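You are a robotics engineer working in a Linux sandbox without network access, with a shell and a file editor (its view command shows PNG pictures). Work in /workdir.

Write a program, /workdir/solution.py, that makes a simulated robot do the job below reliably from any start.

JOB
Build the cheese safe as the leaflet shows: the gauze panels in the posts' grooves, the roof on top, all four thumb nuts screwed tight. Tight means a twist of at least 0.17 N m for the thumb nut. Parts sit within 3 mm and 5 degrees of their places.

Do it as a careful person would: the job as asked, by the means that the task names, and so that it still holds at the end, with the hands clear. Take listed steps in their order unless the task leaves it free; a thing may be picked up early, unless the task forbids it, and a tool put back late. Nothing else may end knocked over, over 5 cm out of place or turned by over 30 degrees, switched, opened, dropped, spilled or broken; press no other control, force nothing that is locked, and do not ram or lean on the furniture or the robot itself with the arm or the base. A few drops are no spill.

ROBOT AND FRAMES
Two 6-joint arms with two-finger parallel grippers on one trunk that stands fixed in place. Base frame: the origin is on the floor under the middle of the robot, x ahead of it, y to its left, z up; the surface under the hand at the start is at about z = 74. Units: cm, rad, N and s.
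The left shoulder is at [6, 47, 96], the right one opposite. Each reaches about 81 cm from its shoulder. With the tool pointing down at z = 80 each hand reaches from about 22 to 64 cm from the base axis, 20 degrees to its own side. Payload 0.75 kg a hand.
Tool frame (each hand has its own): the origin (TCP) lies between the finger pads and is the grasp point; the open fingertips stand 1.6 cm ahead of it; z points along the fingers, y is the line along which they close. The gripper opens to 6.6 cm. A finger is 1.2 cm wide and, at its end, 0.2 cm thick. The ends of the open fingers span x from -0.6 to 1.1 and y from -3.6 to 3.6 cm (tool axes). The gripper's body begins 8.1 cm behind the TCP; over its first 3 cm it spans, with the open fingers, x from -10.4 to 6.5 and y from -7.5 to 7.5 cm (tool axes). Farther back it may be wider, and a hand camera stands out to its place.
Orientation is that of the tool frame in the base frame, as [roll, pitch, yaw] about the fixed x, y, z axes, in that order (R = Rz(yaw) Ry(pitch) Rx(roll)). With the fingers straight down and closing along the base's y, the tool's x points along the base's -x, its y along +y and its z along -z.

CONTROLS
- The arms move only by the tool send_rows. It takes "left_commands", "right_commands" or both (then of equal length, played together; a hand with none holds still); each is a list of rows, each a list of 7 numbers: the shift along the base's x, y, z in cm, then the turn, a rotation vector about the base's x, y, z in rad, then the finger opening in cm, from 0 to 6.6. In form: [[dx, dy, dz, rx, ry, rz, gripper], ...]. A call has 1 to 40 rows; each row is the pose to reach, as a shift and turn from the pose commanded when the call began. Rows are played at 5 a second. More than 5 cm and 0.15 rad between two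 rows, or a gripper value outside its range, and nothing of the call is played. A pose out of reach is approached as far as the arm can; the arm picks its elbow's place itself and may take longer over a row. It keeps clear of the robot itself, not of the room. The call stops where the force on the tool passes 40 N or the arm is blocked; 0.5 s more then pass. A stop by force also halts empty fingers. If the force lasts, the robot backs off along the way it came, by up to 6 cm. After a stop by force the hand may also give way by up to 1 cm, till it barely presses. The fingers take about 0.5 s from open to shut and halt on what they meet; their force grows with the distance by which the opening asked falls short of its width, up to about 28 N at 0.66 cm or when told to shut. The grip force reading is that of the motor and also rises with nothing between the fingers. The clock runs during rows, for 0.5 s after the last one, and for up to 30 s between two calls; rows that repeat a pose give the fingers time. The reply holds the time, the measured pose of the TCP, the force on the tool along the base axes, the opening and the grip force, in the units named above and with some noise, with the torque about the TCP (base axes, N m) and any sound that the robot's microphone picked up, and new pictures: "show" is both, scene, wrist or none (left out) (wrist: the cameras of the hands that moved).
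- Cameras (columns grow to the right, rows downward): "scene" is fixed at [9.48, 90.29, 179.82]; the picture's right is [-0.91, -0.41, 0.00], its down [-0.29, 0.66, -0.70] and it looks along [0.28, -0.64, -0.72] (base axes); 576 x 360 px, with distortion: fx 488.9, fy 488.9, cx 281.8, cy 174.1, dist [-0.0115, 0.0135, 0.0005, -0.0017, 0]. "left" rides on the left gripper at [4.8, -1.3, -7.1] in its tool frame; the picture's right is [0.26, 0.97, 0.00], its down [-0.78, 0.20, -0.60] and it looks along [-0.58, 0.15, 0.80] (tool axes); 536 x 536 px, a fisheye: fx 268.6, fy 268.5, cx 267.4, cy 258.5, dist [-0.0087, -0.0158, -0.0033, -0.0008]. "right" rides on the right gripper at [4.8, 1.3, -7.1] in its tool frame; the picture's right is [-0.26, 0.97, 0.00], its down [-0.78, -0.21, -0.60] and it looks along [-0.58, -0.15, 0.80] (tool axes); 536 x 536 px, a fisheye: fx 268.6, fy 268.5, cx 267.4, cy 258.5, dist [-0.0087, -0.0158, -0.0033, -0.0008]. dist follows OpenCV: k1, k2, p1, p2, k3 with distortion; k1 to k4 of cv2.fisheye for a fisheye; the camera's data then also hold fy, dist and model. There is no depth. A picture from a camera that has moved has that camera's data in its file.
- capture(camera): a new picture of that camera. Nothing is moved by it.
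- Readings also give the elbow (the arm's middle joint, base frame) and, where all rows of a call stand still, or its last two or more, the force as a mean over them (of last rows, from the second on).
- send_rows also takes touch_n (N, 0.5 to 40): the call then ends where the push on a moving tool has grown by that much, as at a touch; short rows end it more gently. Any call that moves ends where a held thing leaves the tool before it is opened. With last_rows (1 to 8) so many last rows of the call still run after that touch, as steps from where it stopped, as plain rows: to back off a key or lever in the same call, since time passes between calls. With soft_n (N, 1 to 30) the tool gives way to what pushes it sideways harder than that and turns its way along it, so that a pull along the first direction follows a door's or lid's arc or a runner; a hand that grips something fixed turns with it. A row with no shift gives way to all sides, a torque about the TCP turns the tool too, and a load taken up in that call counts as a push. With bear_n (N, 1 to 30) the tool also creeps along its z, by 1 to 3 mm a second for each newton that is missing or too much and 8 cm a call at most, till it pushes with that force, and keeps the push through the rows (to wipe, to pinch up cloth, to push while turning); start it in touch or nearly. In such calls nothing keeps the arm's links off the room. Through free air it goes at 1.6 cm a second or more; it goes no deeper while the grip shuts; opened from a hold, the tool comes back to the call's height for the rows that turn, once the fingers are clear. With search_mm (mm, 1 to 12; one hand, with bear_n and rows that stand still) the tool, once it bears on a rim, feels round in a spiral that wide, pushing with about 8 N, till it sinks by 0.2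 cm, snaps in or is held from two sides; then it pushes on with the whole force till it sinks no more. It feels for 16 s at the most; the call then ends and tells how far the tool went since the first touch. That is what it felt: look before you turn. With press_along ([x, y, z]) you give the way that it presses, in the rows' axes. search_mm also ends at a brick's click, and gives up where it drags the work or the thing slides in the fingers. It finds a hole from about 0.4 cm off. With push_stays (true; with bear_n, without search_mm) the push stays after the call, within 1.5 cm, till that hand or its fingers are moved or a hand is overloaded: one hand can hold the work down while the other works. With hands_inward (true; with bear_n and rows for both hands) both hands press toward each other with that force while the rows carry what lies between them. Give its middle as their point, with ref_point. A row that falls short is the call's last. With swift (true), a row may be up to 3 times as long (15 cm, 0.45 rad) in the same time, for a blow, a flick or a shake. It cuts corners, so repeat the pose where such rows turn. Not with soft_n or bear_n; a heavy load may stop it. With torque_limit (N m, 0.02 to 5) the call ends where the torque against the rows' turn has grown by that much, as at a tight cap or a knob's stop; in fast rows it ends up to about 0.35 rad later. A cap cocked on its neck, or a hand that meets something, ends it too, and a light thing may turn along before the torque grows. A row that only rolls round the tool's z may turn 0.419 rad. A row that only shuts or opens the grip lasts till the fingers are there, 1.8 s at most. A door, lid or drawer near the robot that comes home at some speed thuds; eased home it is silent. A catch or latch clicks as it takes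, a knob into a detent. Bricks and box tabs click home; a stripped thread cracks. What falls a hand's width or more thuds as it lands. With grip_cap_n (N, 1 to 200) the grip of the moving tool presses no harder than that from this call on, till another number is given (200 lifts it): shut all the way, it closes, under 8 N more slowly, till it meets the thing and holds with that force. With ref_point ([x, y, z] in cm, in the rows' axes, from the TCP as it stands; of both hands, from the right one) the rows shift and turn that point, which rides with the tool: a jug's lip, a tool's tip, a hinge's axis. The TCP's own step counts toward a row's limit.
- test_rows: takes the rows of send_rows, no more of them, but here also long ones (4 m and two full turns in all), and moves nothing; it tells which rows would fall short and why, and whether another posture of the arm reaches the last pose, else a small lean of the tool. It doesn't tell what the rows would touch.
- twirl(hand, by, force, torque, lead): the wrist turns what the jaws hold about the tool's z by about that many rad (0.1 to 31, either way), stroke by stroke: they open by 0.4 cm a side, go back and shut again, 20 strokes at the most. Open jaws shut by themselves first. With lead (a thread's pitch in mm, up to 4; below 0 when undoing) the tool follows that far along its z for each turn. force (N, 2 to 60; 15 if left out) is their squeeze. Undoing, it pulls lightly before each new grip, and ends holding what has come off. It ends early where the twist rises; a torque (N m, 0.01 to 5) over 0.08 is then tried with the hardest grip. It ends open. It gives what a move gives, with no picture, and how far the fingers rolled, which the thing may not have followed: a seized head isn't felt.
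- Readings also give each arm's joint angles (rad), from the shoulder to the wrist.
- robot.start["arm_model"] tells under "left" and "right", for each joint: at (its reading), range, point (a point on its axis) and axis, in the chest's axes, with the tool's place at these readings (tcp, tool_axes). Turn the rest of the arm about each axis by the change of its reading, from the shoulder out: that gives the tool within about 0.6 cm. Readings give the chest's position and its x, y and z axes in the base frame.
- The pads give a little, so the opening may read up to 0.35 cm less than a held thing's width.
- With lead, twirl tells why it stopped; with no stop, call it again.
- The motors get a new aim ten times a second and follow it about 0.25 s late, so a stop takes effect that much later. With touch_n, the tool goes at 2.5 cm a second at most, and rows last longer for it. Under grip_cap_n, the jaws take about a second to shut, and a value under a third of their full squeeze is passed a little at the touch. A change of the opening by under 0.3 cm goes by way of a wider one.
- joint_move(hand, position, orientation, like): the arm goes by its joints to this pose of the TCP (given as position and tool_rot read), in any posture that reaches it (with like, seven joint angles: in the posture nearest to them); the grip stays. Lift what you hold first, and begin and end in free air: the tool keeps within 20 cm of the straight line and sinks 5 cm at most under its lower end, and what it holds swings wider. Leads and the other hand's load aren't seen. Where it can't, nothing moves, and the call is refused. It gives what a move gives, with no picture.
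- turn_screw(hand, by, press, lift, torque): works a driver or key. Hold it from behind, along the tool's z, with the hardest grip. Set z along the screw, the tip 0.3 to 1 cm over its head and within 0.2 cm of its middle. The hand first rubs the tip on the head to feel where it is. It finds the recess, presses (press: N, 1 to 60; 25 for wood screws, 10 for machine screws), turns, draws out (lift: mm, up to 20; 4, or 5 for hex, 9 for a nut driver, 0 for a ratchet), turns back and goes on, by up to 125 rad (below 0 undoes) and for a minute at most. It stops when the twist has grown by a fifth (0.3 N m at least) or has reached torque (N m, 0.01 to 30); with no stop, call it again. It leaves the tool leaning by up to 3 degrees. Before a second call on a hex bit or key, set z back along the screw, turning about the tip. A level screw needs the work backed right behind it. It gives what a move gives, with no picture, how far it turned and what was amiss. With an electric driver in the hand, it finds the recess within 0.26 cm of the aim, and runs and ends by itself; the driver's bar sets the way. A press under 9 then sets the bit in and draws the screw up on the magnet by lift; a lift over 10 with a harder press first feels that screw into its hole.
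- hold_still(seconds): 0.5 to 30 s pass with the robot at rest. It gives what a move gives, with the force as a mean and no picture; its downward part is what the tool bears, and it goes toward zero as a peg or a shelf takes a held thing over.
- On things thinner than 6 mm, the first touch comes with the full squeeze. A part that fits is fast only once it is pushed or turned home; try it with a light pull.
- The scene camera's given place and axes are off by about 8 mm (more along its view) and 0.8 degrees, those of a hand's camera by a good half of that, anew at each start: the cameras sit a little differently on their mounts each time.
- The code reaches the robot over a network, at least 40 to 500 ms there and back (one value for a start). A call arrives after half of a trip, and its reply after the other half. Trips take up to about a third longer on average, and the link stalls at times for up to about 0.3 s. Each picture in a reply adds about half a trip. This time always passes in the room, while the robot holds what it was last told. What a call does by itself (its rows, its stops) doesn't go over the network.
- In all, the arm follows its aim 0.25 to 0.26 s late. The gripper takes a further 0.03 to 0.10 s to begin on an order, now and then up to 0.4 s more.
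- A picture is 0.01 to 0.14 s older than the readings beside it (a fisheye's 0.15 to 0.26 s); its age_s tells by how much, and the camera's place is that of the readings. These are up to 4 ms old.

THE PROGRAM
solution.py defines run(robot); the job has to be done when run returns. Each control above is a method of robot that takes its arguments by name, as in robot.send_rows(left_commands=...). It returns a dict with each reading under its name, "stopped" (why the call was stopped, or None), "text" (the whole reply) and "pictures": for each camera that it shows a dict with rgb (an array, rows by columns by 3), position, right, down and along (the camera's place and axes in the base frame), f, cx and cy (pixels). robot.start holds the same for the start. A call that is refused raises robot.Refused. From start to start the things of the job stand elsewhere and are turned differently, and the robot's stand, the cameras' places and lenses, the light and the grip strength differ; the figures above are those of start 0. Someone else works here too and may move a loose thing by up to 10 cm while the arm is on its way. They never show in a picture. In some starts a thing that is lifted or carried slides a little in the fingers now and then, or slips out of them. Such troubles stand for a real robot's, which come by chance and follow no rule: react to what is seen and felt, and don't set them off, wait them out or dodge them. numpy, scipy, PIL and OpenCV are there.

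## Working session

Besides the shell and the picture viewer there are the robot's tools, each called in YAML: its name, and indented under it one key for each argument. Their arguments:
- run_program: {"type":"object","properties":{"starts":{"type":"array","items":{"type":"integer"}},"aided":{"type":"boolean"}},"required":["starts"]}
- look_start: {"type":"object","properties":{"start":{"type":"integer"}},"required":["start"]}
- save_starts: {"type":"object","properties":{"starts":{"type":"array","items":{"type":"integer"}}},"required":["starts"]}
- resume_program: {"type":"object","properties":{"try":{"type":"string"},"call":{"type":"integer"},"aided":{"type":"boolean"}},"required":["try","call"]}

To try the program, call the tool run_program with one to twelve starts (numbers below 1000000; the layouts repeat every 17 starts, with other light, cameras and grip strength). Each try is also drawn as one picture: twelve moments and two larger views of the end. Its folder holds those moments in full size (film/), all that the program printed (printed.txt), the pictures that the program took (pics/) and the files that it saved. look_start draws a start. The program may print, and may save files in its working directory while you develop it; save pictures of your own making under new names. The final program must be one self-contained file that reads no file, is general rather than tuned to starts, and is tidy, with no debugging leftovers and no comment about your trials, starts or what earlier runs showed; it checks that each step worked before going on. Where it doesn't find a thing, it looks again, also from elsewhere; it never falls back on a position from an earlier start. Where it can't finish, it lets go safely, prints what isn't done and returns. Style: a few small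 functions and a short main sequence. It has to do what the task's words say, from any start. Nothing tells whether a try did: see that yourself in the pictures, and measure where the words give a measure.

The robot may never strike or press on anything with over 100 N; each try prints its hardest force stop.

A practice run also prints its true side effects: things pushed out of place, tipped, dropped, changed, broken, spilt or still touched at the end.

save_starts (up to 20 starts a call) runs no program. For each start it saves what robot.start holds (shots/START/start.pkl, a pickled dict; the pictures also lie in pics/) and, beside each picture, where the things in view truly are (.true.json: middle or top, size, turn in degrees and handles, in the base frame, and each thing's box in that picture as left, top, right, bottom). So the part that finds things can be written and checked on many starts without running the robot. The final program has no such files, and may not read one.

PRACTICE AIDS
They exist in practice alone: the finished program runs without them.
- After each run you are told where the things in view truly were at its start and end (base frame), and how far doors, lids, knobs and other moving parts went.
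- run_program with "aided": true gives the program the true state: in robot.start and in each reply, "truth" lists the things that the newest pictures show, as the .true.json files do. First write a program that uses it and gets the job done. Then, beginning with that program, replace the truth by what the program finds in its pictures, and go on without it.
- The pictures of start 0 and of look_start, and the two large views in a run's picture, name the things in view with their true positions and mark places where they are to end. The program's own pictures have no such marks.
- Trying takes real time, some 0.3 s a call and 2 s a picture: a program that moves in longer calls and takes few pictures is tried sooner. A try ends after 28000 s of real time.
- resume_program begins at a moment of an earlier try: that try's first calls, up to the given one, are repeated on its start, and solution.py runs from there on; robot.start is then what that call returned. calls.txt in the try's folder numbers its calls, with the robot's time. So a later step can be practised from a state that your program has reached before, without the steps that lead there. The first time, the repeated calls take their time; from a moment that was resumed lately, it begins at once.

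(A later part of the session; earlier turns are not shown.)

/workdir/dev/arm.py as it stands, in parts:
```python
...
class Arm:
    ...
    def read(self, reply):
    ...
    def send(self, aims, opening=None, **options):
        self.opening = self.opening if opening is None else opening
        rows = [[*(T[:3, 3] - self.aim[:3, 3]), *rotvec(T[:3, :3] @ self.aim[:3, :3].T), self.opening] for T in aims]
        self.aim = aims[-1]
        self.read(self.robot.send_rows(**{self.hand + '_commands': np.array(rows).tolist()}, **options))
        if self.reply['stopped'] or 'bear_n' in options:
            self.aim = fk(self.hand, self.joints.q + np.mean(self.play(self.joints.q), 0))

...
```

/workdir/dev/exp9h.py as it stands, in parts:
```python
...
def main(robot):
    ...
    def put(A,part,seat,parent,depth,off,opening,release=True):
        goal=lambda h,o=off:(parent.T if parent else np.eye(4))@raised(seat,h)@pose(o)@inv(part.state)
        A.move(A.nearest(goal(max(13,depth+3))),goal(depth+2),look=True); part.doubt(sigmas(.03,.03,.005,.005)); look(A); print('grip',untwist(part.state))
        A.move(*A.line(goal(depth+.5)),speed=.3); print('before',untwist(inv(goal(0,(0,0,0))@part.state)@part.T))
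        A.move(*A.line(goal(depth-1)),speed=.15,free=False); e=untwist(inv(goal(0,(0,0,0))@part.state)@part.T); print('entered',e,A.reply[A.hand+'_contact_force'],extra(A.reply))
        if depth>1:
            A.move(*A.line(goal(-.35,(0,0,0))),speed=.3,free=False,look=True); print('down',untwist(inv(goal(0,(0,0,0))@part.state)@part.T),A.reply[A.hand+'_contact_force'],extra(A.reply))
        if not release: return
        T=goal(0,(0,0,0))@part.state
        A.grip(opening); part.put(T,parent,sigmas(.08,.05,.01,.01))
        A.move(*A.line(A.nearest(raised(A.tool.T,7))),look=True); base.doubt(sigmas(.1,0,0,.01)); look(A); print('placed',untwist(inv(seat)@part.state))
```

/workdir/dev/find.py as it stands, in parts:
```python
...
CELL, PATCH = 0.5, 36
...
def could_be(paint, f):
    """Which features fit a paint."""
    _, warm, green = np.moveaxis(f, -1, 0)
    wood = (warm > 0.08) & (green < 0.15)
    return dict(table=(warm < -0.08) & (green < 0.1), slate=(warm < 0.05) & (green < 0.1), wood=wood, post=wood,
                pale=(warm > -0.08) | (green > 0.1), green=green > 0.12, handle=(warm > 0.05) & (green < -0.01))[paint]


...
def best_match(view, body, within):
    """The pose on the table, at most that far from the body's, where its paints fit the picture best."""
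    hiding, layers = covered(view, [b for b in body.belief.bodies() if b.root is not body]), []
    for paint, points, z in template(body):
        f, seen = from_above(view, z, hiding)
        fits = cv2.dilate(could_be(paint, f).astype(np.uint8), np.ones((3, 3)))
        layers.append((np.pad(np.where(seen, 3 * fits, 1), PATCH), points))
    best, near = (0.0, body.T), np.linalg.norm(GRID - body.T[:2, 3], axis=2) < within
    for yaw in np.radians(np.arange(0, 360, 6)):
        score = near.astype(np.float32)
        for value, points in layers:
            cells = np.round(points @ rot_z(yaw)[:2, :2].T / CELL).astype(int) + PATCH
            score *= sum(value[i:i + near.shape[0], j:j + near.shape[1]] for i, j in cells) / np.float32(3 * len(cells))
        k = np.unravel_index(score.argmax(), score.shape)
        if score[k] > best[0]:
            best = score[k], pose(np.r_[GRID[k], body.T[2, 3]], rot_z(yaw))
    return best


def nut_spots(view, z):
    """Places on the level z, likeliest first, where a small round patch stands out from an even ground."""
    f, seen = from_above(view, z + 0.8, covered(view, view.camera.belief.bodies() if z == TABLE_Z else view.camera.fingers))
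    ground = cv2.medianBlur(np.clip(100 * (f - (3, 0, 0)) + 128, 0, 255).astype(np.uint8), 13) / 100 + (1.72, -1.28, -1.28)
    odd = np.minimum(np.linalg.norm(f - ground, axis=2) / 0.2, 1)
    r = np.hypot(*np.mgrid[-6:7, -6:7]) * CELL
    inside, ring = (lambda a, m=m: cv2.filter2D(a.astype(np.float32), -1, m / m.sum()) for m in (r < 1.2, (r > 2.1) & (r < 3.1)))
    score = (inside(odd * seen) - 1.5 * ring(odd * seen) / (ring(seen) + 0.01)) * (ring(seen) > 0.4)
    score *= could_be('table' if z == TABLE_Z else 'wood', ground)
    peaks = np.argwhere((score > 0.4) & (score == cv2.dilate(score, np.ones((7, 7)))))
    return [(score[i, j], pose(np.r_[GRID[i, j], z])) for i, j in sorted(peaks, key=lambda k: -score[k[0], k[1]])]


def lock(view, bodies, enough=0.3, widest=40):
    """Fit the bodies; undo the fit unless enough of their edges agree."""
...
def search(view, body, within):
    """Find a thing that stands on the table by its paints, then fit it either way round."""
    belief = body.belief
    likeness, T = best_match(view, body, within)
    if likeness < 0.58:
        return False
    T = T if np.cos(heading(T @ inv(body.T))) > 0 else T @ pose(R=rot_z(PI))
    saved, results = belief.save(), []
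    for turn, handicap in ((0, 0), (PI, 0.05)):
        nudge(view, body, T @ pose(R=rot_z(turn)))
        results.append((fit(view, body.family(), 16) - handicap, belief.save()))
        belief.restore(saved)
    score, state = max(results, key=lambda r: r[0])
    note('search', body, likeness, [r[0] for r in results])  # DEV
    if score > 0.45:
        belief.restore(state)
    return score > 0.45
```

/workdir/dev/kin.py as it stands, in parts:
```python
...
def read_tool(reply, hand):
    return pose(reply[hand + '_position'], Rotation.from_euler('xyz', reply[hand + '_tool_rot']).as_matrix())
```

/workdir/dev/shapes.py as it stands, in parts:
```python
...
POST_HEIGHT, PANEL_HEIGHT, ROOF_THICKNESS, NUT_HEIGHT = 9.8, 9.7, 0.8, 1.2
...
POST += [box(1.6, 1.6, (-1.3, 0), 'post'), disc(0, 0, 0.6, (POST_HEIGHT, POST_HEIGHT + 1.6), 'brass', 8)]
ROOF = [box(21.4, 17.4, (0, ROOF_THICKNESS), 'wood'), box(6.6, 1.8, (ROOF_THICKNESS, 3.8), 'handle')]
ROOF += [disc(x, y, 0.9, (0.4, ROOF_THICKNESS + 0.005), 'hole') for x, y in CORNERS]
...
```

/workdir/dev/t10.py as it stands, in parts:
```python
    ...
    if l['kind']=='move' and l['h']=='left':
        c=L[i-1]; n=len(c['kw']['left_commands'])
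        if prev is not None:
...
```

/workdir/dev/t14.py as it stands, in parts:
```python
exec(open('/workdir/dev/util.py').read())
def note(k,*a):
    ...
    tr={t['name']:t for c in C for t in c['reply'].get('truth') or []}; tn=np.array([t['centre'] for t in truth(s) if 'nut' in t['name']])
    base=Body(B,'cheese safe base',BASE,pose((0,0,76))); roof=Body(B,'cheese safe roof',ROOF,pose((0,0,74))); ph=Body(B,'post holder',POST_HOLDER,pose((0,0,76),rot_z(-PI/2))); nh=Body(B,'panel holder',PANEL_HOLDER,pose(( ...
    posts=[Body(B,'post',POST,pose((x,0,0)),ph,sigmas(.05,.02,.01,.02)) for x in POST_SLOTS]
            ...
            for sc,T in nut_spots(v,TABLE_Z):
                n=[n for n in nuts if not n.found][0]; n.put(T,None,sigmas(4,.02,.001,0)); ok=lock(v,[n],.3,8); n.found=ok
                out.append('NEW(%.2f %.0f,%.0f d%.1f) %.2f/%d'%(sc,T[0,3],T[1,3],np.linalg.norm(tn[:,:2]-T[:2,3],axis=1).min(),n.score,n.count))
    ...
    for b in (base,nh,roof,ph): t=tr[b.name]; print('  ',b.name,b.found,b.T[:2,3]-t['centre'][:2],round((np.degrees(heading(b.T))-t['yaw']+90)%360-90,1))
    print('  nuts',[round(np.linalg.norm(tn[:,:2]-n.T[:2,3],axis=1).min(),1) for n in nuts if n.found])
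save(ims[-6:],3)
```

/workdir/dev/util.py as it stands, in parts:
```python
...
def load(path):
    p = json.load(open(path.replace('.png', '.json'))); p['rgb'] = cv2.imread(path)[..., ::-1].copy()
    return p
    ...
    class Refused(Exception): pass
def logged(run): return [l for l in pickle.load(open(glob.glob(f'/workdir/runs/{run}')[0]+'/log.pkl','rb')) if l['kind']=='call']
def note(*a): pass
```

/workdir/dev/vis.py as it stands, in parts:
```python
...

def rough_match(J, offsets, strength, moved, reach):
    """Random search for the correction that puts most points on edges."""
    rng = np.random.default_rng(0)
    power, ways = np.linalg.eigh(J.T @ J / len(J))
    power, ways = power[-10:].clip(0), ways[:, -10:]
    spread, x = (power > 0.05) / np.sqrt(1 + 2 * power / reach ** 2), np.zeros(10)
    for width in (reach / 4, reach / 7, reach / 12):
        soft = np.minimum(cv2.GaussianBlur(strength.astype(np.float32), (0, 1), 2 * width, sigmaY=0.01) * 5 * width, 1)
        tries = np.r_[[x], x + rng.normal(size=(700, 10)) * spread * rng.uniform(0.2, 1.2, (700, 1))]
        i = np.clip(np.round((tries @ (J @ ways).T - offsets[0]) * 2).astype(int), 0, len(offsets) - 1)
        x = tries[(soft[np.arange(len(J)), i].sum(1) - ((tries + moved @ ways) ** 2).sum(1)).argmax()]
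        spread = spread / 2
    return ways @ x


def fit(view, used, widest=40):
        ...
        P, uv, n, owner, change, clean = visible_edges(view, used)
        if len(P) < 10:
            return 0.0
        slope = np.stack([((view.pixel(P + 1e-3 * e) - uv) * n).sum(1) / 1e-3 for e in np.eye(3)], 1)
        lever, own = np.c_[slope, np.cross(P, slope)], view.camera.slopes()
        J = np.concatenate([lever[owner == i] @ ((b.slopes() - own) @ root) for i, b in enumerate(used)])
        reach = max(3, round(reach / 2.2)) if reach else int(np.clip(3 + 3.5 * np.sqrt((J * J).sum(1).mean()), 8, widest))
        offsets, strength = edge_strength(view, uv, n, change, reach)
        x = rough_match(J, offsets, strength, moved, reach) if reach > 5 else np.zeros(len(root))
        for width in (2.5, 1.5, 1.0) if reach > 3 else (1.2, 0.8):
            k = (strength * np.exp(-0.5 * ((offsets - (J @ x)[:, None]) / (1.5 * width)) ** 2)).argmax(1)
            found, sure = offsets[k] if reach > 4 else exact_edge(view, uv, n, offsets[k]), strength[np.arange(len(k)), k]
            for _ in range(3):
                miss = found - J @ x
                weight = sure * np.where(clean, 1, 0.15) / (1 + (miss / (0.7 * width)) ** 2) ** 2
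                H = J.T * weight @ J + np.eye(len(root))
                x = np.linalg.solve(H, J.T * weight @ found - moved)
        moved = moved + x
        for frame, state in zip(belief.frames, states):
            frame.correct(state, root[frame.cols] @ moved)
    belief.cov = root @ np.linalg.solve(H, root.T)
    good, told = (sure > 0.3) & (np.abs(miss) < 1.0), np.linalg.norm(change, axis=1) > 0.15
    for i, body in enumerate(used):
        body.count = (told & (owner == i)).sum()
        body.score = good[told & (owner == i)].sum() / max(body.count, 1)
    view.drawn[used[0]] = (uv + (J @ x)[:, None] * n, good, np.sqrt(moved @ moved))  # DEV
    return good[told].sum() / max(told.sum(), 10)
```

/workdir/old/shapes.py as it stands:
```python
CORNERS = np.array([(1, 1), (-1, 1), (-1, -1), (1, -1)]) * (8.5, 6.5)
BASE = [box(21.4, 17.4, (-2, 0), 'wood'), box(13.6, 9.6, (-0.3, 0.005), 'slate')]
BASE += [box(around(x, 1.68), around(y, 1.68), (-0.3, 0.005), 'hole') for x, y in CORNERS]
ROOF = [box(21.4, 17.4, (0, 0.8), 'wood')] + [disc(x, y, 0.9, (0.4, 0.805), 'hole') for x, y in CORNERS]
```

View /workdir/pics/m.png

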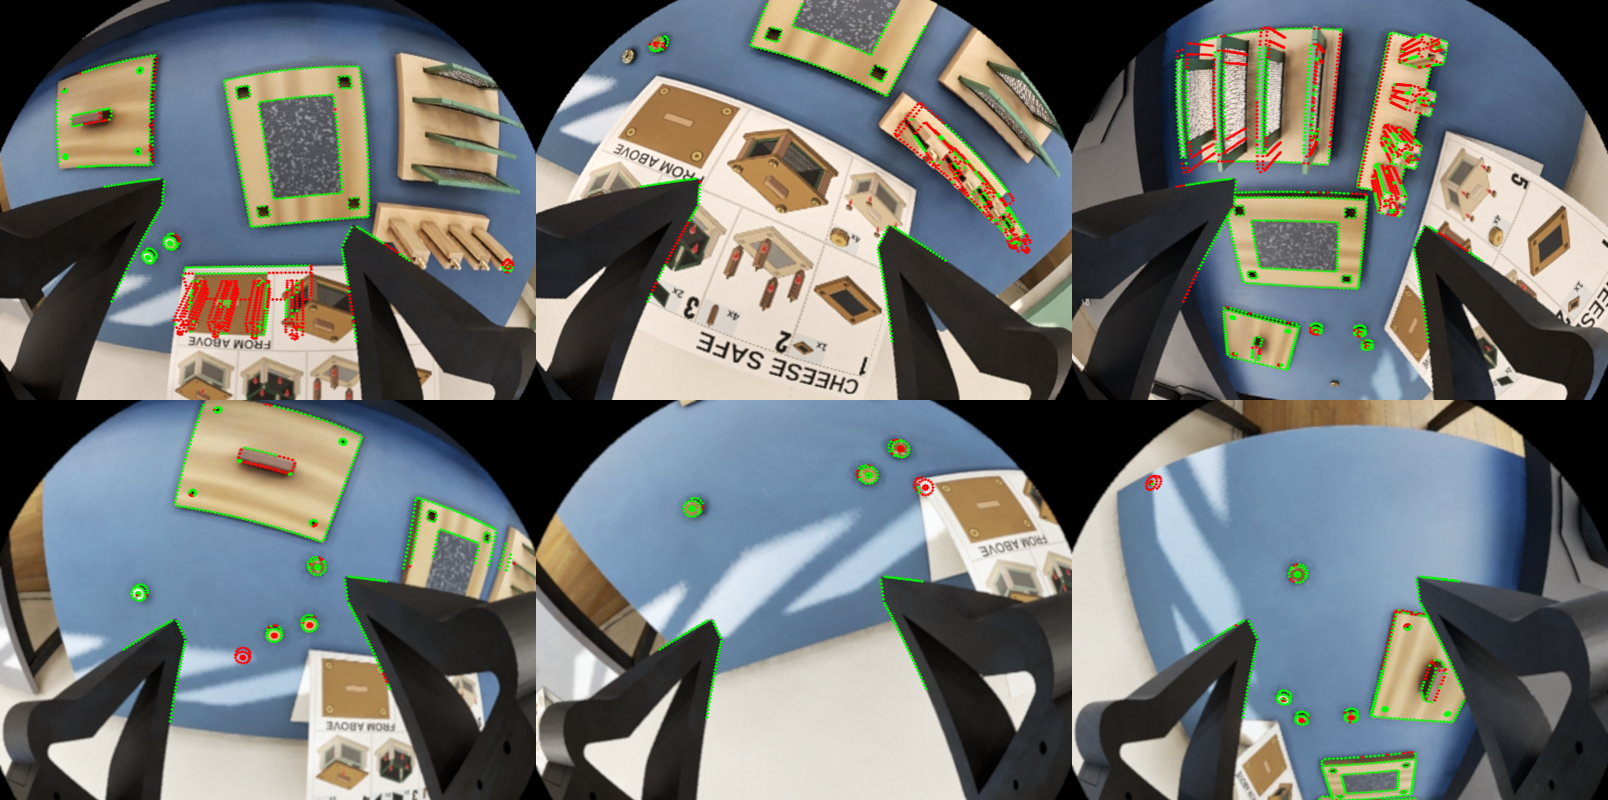

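```bash
cd /workdir; python3 - <<'E'
p='dev/find.py'; s=open(p).read()
s=s.replace("""        fits = cv2.dilate(could_be(paint, f).astype(np.uint8), np.ones((3, 3)))
        layers.append((np.pad(np.where(seen, 3 * fits, 1), PATCH), points))""","""        fits = could_be(paint, f).astype(np.uint8)
        layers.append((np.pad(np.where(seen, 2 * cv2.dilate(fits, np.ones((3, 3))) + fits, 1), PATCH), points))""")
s=s.replace("likeness < 0.58","likeness < 0.5").replace("(score > 0.4)","(score > 0.5)")
open(p,'w').write(s)
p='dev/vis.py'; s=open(p).read()
s=s.replace("def rough_match(J, offsets, strength, moved, reach):","def rough_match(J, offsets, strength, worth, moved, reach):")
s=s.replace("(soft[np.arange(len(J)), i].sum(1) - ","(soft[np.arange(len(J)), i] @ worth - ")
s=s.replace("""        x = rough_match(J, offsets, strength, moved, reach) if""","""        contrast = np.linalg.norm(change, axis=1)
        x = rough_match(J, offsets, strength, np.clip(contrast / 0.35, 0.2, 1), moved, reach) if""")
s=s.replace("(np.abs(miss) < 1.0), np.linalg.norm(change, axis=1) > 0.15","(np.abs(miss) < 1.0), contrast > 0.15")
open(p,'w').write(s)
p='dev/shapes.py'; s=open(p).read()
s=s.replace("(ROOF_THICKNESS, 3.8), 'handle')]","(ROOF_THICKNESS, 3.8), 'handle', ())]")
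open(p,'w').write(s)
p='dev/t14.py'; s=open(p).read()
s=s.replace("ok=lock(v,[n],.3,8); n.found=ok","ok=lock(v,[n],.5,8); n.found=ok").replace("[round(np.linalg","[float(round(np.linalg").replace(".min(),1) for n in nuts",".min(),1)) for n in nuts")
open(p,'w').write(s)
E
python3 dev/t14.py 34 35 36 37 38 39 40 41 42 > /tmp/o1.txt & python3 dev/t14.py 43 44 45 46 47 48 49 50 > /tmp/o2.txt; wait; cat /tmp/o1.txt /tmp/o2.txt > /tmp/o.txt; grep -E "^   [a-z]|^  nuts" /tmp/o.txt | sed 's/cheese safe//; s/ holder//; s/True//' | paste - - - - - | tr -s ' \t' ' '; grep "search post" /tmp/o.txt | awk '{print $4,$5,$6}' | tr '\n' ';'; echo; grep "search panel" /tmp/o.txt | awk '{print $4,$5,$6}' | tr '\n' ';'; echo; grep -o "NEW([^)]*) [0-9./]*" /tmp/o.txt | awk '{d=substr($3,2)+0; s=substr($1,5); split($4,a,"/"); if(d<3) t=t" "s":"a[1]; else if (a[1]>0.25) f=f" "s":"a[1]} END{print "true",t; print "false",f}'
```

```text
 base [0.061 0.606] 0.6 panel [-0.445 0.375] 0.7 roof [0.427 0.538] 180.4 post [-0.432 0.696] 1.4 nuts [0.8, 23.6, 0.9, 0.8, 1.0]
 base [ 0.163 -0.182] 179.8 panel [ 0.354 -0.199] 0.0 roof [ 0.099 -0.062] -0.0 post [ 0.278 -0.252] -0.5 nuts [0.3, 0.2, 0.1, 0.2]
 base [-0.341 0.169] 0.1 panel [-0.662 0.085] 0.4 roof [-0.054 0.134] 180.1 post [-0.575 0.302] 0.1 nuts [0.4, 0.5, 0.3, 0.5]
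 base [ 0.353 -0.194] -0.7 panel [ 0.621 -0.045] -0.2 roof [ 0.174 -0.195] -0.4 post [ 0.657 -0.267] -0.8 nuts [0.7, 0.2, 0.5, 0.5]
 base [-0.636 -0.413] 179.3 panel [-0.459 -0.412] -0.3 roof [-0.759 -0.396] 179.5 post [-0.292 -0.5 ] 0.0 nuts [0.8, 0.9, 1.0, 1.0]
 base [0.385 0.072] 179.6 panel [0.481 0.073] -0.3 roof [0.411 0.074] 0.3 post [ 0.426 -0.092] 0.2 nuts [0.4, 0.4, 0.4, 0.4]
 base [-0.493 0.16 ] 0.5 panel [-0.491 0.004] -0.1 roof [-0.347 0.249] 179.5 post [-0.534 0.137] 0.1 nuts [0.5, 0.6, 0.6, 0.6]
 base [ 0.871 -1.065] 179.3 panel False [-38.6 -49.8] 3.0 roof [ 0.199 -0.927] 179.4 post [ 1.354 -1.351] -0.8 nuts [1.0, 1.2, 1.7, 1.2]
 base [0.181 0.329] 180.5 panel [-0.119 0.272] -0.1 roof [0.437 0.332] 0.6 post [-0.137 0.451] 0.1 nuts [0.6, 0.5, 0.5, 0.7]
 base [ 0.049 -0.303] 179.8 panel [-0.208 -0.365] 0.4 roof [ 0.121 -0.333] 179.7 post [-0.079 -0.222] 0.0 nuts [0.2, 0.2, 0.3, 0.2]
 base [-0.25 0.056] -0.1 panel [-0.284 0.053] 0.3 roof [-0.1 0.042] 0.0 post [-0.294 0.127] 0.4 nuts [0.2, 0.2, 0.2, 0.2]
 base [0.193 0.394] 180.5 panel False [-29.7 -35.9] 12.0 roof [0.403 0.321] 0.6 post [-0.024 0.615] -0.0 nuts [0.5, 0.4, 0.7, 0.5]
 base [-0.02 0.173] -0.1 panel [0.034 0.213] 0.2 roof [-0.033 0.1 ] 180.4 post [-0.001 0.106] 0.2 nuts [0.1, 0.1, 0.1, 0.1]
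 base [0.153 0.13 ] -0.7 panel [0.287 0.213] -0.2 roof [0.104 0.163] 179.6 post [0.177 0.031] -0.4 nuts [0.3, 0.1, 0.2, 0.2]
 base [ 0.208 -0.323] 179.8 panel [ 0.367 -0.341] -0.2 roof [ 0.01 -0.286] -0.2 post [ 0.362 -0.411] 0.3 nuts [0.5, 0.4, 0.4, 0.4]
 base [-0.494 -0.39 ] -0.9 panel [-0.153 -0.39 ] -0.8 roof [-0.771 -0.396] -0.4 post [-0.17 -0.573] 0.1 nuts [10.6, 0.7, 0.7, 0.9, 0.8]
 base [0.18 0.354] 180.7 panel [-0.126 0.322] 1.0 roof [0.628 0.323] 0.9 post [-0.151 0.519] 0.4 nuts [0.6, 0.7, 0.4, 0.9]
0.59 [ 0.07;0.65 [0.61 0.49];0.72 [0.52 0.44];0.84 [0.39 0.13];0.71 [0.63 0.55];0.61 [0.13 0.14];0.92 [0.69 0.54];0.61 [0.18 0.16];0.79 [0.6 0.49];0.57 [0.63 0.52];0.58 [0.15 0.02];0.76 [0.58 0.41];0.63 [ 0.16;0.59 [0.71 0.57];0.73 [0.59 0.48];0.61 [0.22 0.08];0.87 [0.63 0.54];0.60 [0.12 0.08];0.79 [0.65 0.48];0.72 [0.63 0.49];0.61 [0.18 0.11];0.64 [0.6 0.42];0.64 [0.66 0.5;0.66 [0.69 0.58];0.59 [0.12 0.02];0.61 [0.72 0.61];0.60 [0.06 0.13];0.71 [0.56 0.44];
0.71 [0.77 0.49];0.56 [0.77 0.48];0.68 [0.71 0.43];0.67 [0.78 0.54];0.77 [0.75 0.48];0.84 [0.61 0.35];0.68 [0.61 0.37];0.79 [0.76 0.49];0.77 [0.73 0.41];0.77 [0.79 0.49];0.79 [0.71 0.38];0.62 [0.64 0.41];0.55 [0.81 0.54];0.80 [0.78 0.41];0.67 [0.75 0.48];
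true  0.68:0.69 0.75:0.87 0.86:0.90 0.81:0.97 0.56:0.62 0.74:0.73 0.64:0.72 0.82:0.63 0.62:0.71 0.87:0.68 0.81:0.68 0.78:0.95 0.61:0.69 0.50:0.89 0.66:0.89 0.61:0.95 0.63:0.65 0.69:0.65 0.86:0.87 0.85:0.94 0.84:0.62 0.68:0.67 0.82:0.92 0.77:0.89 0.73:0.88 0.70:0.86 0.76:0.63 0.82:1.00 0.89:0.82 0.74:0.67 0.76:0.97 0.90:0.75 0.89:0.79 0.87:0.92 0.76:0.67 0.79:0.97 0.84:0.92 0.79:1.00 0.77:0.63 0.82:0.95 0.83:0.56 0.89:0.81 0.74:0.79 0.82:0.92 0.87:0.55 0.81:0.92 0.88:0.76 0.70:0.81 0.85:0.61 0.69:0.85 0.67:0.72 0.50:0.53 0.82:0.88 0.51:0.73 0.85:0.94 0.83:0.82 0.88:0.61 0.87:1.00 0.67:0.61 0.66:0.71 0.83:0.74 0.86:0.58 0.76:1.00 0.86:0.67 0.79:0.65 0.65:0.74 0.65:0.60 0.84:0.68
false  0.52:0.50 0.57:0.33 0.50:0.27 0.59:0.31 0.51:0.43 0.51:0.41 0.65:0.26 0.52:0.41 0.62:0.40 0.53:0.28 0.51:0.40 0.65:0.52
```

```bash
cd /workdir
python3 - <<'E'
exec(open('dev/util.py').read())
for run in sorted(glob.glob('runs/00[3-9]*')+glob.glob('runs/01[01]*')):
    try: L=pickle.load(open(run+'/log.pkl','rb'))
    except Exception as e: continue
    C=[l for l in L if isinstance(l,dict) and 'reply' in l]
    for i,c in enumerate(C):
        r=c['reply']
        if (r.get('stopped') or 'bear_n' in c.get('kw',{})) and c.get('name')=='send_rows':
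            h='left' if 'left_commands' in c['kw'] else 'right'
            print(run,i,{k:v for k,v in c['kw'].items() if 'commands' not in k},r['stopped'],r[h+'_position'],r[h+'_contact_force'],[l for l in r['text'].split('\n') if 'command' in l][:1])
            for n in C[i+1:i+2]:
                if h+'_commands' in n['kw']: print('    next',np.round(n['kw'][h+'_commands'][-1][:3],2),np.round(np.subtract(n['reply'][h+'_position'],r[h+'_position']),2))
L=pickle.load(open('runs/011_start7/log.pkl','rb'))
k=0
for l in L:
    if l['kind']=='call':
        k+=1
        if l['name']=='twirl': print('twirl')
    if l['kind']=='move' and 15<k<26: print(k,(l['lead']*1000).round(0),(l['usual']*1000).round(0))
E
```

```text
runs/008_start9 85 {'bear_n': 8, 'search_mm': 4, 'show': 'wrist'} stopped in row 3 (left hand): it sank and bears again, or is held from two sides; the commanded pose is now the measured one [40.0, 9.4, 91.95] [3.6, -7.2, 4.5] ['stopped in row 3 (left hand): it sank and bears again, or is held from two sides; the commanded pose is now the measured one']
    next [-0.47  0.46 -8.83] [-0.45 -0.62 -4.76]
runs/008_start9 93 {} stopped in row 40 (left hand): the held thing left the tool; the commanded pose is now the measured one [38.62, 14.28, 94.43] [2.2, -2.3, 0.0] ['stopped in row 40 (left hand): the held thing left the tool; the commanded pose is now the measured one']
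    next [0. 0. 0.] [0.   0.01 0.01]
16 [ -2.  -2. -10.   3.   4.   2.] [ -3.  -3. -15.   4.   5.  -3.]
17 [ 0. -3. -2.  5. -1.  1.] [ 3. -3. -1.  4. -4.  3.]
twirl
twirl
22 [ -1. -40.  19.   0.  -6.  -1.] [  3. -45. -15.   4.   5.  -3.]
23 [ 0.  5. -2. -5. -2. -2.] [ 3. -3. -1.  4. -4. -3.]
24 [  4.  -8.   5.   2. -11.   2.] [ 3. -3. -1. -4. -4.  3.]
25 [ 22.   7. -18.   9.   5.   5.] [  3.  -3. -15.   4.   5.   3.]
```

```bash
cd /workdir && ls -la . dev && cat build.sh
```

```text
.:
total 76
drwxr-xr-x  9 agent agent  4096 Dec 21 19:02 .
drwxr-xr-x 22 root  root   4096 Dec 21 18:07 ..
drwxr-xr-x  2 agent agent  4096 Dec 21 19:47 __pycache__
-rwxr-xr-x  1 agent agent   124 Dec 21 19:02 build.sh
drwxr-xr-x  2 agent agent  4096 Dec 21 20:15 dev
drwxr-xr-x  3 agent agent  4096 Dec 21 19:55 old
drwxr-xr-x  2 agent agent  4096 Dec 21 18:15 pics
drwxr-xr-x 30 agent agent  4096 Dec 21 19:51 runs
drwxr-xr-x 19 agent agent  4096 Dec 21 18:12 shots
-rw-r--r--  1 agent agent 29267 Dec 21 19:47 solution.py
drwxr-xr-x  3 agent agent  4096 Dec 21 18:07 start0

dev:
total 200
drwxr-xr-x 2 agent agent  4096 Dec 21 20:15 .
drwxr-xr-x 9 agent agent  4096 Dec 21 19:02 ..
-rw-r--r-- 1 agent agent  6212 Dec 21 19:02 arm.py
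-rw-r--r-- 1 agent agent  2885 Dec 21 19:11 devhead.py
-rw-r--r-- 1 agent agent   582 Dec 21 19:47 exp10.py
-rw-r--r-- 1 agent agent  2328 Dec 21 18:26 exp2.py
-rw-r--r-- 1 agent agent  2358 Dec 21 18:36 exp3.py
-rw-r--r-- 1 agent agent  1027 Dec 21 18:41 exp4.py
-rw-r--r-- 1 agent agent  4208 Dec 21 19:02 exp5.py
-rw-r--r-- 1 agent agent  4772 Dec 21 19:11 exp6.py
-rw-r--r-- 1 agent agent  1267 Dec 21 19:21 exp7.py
-rw-r--r-- 1 agent agent  3556 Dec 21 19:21 exp7h.py
-rw-r--r-- 1 agent agent  1391 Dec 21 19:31 exp8.py
-rw-r--r-- 1 agent agent  2929 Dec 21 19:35 exp9.py
-rw-r--r-- 1 agent agent  3556 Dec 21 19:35 exp9h.py
-rw-r--r-- 1 agent agent   995 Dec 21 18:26 exphead.py
-rw-r--r-- 1 agent agent  5860 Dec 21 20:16 find.py
-rw-r--r-- 1 agent agent  2842 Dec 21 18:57 kin.py
-rw-r--r-- 1 agent agent   984 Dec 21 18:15 mont.py
-rw-r--r-- 1 agent agent  3752 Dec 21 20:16 shapes.py
-rw-r--r-- 1 agent agent  1042 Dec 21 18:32 t1.py
-rw-r--r-- 1 agent agent   557 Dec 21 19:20 t10.py
-rw-r--r-- 1 agent agent  1135 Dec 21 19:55 t11.py
-rw-r--r-- 1 agent agent   701 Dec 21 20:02 t12.py
-rw-r--r-- 1 agent agent   831 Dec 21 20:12 t13.py
-rw-r--r-- 1 agent agent  2243 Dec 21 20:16 t14.py
-rw-r--r-- 1 agent agent 16978 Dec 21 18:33 t2.pkl
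-rw-r--r-- 1 agent agent  1069 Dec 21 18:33 t2.py
-rw-r--r-- 1 agent agent  1288 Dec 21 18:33 t3.py
-rw-r--r-- 1 agent agent  1157 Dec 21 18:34 t4.py
-rw-r--r-- 1 agent agent   457 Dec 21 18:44 t5.pkl
-rw-r--r-- 1 agent agent  1838 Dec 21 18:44 t5.py
-rw-r--r-- 1 agent agent  2459 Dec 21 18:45 t6.py
-rw-r--r-- 1 agent agent  1186 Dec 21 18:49 t7.py
-rw-r--r-- 1 agent agent   623 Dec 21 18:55 t8.py
-rw-r--r-- 1 agent agent  2002 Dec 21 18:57 t9.py
-rw-r--r-- 1 agent agent  2147 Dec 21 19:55 util.py
-rw-r--r-- 1 agent agent 14224 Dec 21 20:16 vis.py
-rw-r--r-- 1 agent agent  1532 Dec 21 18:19 vis0.py
#!/bin/bash
cd /workdir/dev; cat kin.py shapes.py vis.py arm.py "$@" > ../solution.py; python3 -m py_compile ../solution.py
```

```bash
cd /workdir && cat dev/kin.py dev/shapes.py
```

```text
import cv2
import numpy as np
from scipy.ndimage import maximum_filter1d
from scipy.spatial import ConvexHull
from scipy.spatial.transform import Rotation

# ---------------------------------------------------------------- poses and arm kinematics

PI = np.pi
SIDE = {'left': -1.0, 'right': 1.0}
UPPER_ARM, FOREARM, HAND = np.array([5.955, 0, 30.0]), 30.0, 19.97
LOW = np.array([-3.054, -1.815, 0.035, -3.054, -1.832, -3.054])
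HIGH = np.array([3.054, 1.221, 3.106, 3.054, 2.199, 3.054])


def rot_x(a):
    return np.array([[1, 0, 0], [0, np.cos(a), -np.sin(a)], [0, np.sin(a), np.cos(a)]])


def rot_y(a):
    return np.array([[np.cos(a), 0, np.sin(a)], [0, 1, 0], [-np.sin(a), 0, np.cos(a)]])


def rot_z(a):
    return np.array([[np.cos(a), -np.sin(a), 0], [np.sin(a), np.cos(a), 0], [0, 0, 1]])


def pose(p=(0, 0, 0), R=np.eye(3)):
    T = np.eye(4)
    T[:3, :3], T[:3, 3] = R, p
    return T


def inv(T):
    return pose(-T[:3, :3].T @ T[:3, 3], T[:3, :3].T)


def apply(T, points):
    return np.asarray(points, float) @ T[:3, :3].T + T[:3, 3]


def rotvec(R):
    return Rotation.from_matrix(R).as_rotvec()


def twist(x):
    return pose(x[:3], cv2.Rodrigues(np.array(x[3:], float))[0])


def untwist(T):
    return np.r_[T[:3, 3], rotvec(T[:3, :3])]


def raised(T, height):
    return pose((0, 0, height)) @ T


def heading(T):
    return np.arctan2(T[1, 0], T[0, 0])


def down(yaw, lean=0.0):
    """The tool pointing down, its camera looking toward yaw; lean tips the fingers that way."""
    return rot_z(yaw) @ rot_y(PI - lean)


def shoulder(hand):
    return np.array([6, -47 * SIDE[hand], 96])


def fk(hand, q):
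    s = SIDE[hand]
    waist = rot_z(s * q[0])
    forearm = waist @ rot_y(q[1] + q[2])
    R = forearm @ rot_z(s * q[3]) @ rot_y(q[4]) @ rot_z(s * q[5])
    return pose(shoulder(hand) + waist @ rot_y(q[1]) @ UPPER_ARM + forearm[:, 2] * FOREARM + R[:, 2] * HAND, R)


def ik(hand, T):
    """Elbow-up, wrist-down joint angles for a tool pose; the arm is stretched where it is out of reach."""
    s, wrist = SIDE[hand], T[:3, 3] - HAND * T[:3, 2] - shoulder(hand)
    upper, crook = np.linalg.norm(UPPER_ARM), np.arctan2(UPPER_ARM[0], UPPER_ARM[2])
    bend = np.arccos(np.clip((wrist @ wrist - upper ** 2 - FOREARM ** 2) / (2 * upper * FOREARM), -1, 1))
    waist = np.arctan2(wrist[1], wrist[0])
    lift = np.arctan2(np.hypot(*wrist[:2]), wrist[2]) - np.arctan2(FOREARM * np.sin(bend), upper + FOREARM * np.cos(bend))
    W = (rot_z(waist) @ rot_y(lift + bend)).T @ T[:3, :3]
    return np.array([s * waist, lift - crook, bend + crook, s * np.arctan2(W[1, 2], W[0, 2]),
                     np.arccos(np.clip(W[2, 2], -1, 1)), s * np.arctan2(W[2, 1], -W[2, 0])])


def read_tool(reply, hand):
    return pose(reply[hand + '_position'], Rotation.from_euler('xyz', reply[hand + '_tool_rot']).as_matrix())


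# ---------------------------------------------------------------- shapes

TABLE_Z = 74.0
COLOUR = dict(table=(95, 130, 170), wood=(222, 192, 135), pale=(228, 198, 160), post=(205, 170, 125), slate=(82, 92, 112),
              hole=(52, 40, 27), green=(95, 155, 118), gauze=(135, 130, 125), brass=(170, 135, 70), knurl=(75, 65, 40),
              handle=(125, 85, 70), finger=(28, 28, 30))
PAINT = {name: i for i, name in enumerate(COLOUR)}
RGB = np.array(list(COLOUR.values()), float)


def solid(points, paint, edges=None):
    """A convex solid: its corners, face planes, edges (all, or those listed by corner) and paint."""
    points = np.array(points, float)
    planes = np.unique(ConvexHull(points).equations.round(6) + 0.0, axis=0)
    on = np.abs(points @ planes[:, :3].T + planes[:, 3]) < 1e-3
    if edges is None:
        edges = np.argwhere(np.triu(on.astype(int) @ on.T >= 2, 1))
    return points, planes, points[np.array(edges, int).reshape(-1, 2)], PAINT[paint]


def box(x, y, z, paint, edges=None):
    x, y, z = (span(0, v) if np.isscalar(v) else v for v in (x, y, z))
    return solid([(a, b, c) for a in x for b in y for c in z], paint, edges)


def disc(x, y, width, z, paint, sides=12, edges=None):
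    angles = np.arange(sides) * 2 * PI / sides
    r = width / 2 * (1 + (PI / sides) ** 2 / 3)
    return solid([(x + r * np.cos(a), y + r * np.sin(a), c) for a in angles for c in z], paint, edges)


def span(middle, size):
    return middle - size / 2, middle + size / 2


def panel_shape(length):
    stiles = [box(span(s * (length / 2 - 0.7), 1.4), 0.6, (0, 9.7), 'green') for s in (-1, 1)]
    rails = [box(length - 2.8, 0.6, z, 'green') for z in ((0, 1.2), (8.5, 9.7))]
    return stiles + rails + [box(length - 2.8, 0.1, (1.2, 8.5), 'gauze', ())]


def finger_shape(side):
    """The pointed end with the three edges that show, and a block that hides the rest; y counts from the pad."""
    tip = [(-0.18, 0.004, 1.567), (0.818, 0.004, 1.567), (0.818, 0.132, 1.567), (-1.776, 0.439, -3), (1.439, 1.462, -1.5),
           (-1.776, 1.6, -3), (1.439, 0.3, -1.5)]
    rest = [(x, y, z) for x in (-1.5, 1.9) for y, z in ((0.5, -1.5), (2.2, -0.8), (6, -3.5))]
    rest += [(x, y, -6.5) for x in (-3.5, 2.5) for y in (0, 6)] + [(-2.2, 0.3, -3)]
    return [solid(np.multiply(tip, (1, side, 1)), 'finger', ((0, 1), (0, 3), (2, 4))),
            solid(np.multiply(rest, (1, side, 1)), 'finger', ())]


# Origins: the top of the base and of the holders, a post's shoulder, the underside of the other parts.
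CORNERS = np.array([(-1, -1), (1, -1), (1, 1), (-1, 1)]) * (8.5, 6.5)
POST_HEIGHT, PANEL_HEIGHT, ROOF_THICKNESS, NUT_HEIGHT = 9.8, 9.7, 0.8, 1.2
BASE = [box(21.4, 17.4, (-2, 0), 'wood'), box(13.6, 9.6, (-0.3, 0.005), 'slate')]
BASE += [box(span(x, 1.68), span(y, 1.68), (-0.3, 0.005), 'hole') for x, y in CORNERS]
POST = [box(x, y, (0, POST_HEIGHT), 'post') for x, y in (((-1.2, 0.6), (-1.2, 0.6)), ((0.36, 1.2), (0.36, 1.2)),
                                                          ((0.6, 1.2), (-1.2, -0.36)), ((-1.2, -0.36), (0.6, 1.2)))]
POST += [box(1.6, 1.6, (-1.3, 0), 'post'), disc(0, 0, 0.6, (POST_HEIGHT, POST_HEIGHT + 1.6), 'brass', 8)]
ROOF = [box(21.4, 17.4, (0, ROOF_THICKNESS), 'wood'), box(6.6, 1.8, (ROOF_THICKNESS, 3.8), 'handle', ())]
ROOF += [disc(x, y, 0.9, (0.4, ROOF_THICKNESS + 0.005), 'hole') for x, y in CORNERS]
NUT = [disc(0, 0, 2.45, (0, NUT_HEIGHT), 'knurl', 16), disc(0, 0, 2.4, (0.6, NUT_HEIGHT + 0.005), 'brass', 16, ()),
       disc(0, 0, 0.62, (0.6, NUT_HEIGHT + 0.01), 'hole')]
POST_HOLDER, PANEL_HOLDER = [box(22, 5.6, (-2, 0), 'pale')], [box(18.4, 18.4, (-2.2, 0), 'pale')]
POST_SLOTS, PANEL_SLOTS = (-8.25, -2.75, 2.75, 8.25), ((-7.2, 11.7), (-2.4, 15.7), (2.4, 11.7), (7.2, 15.7))
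```

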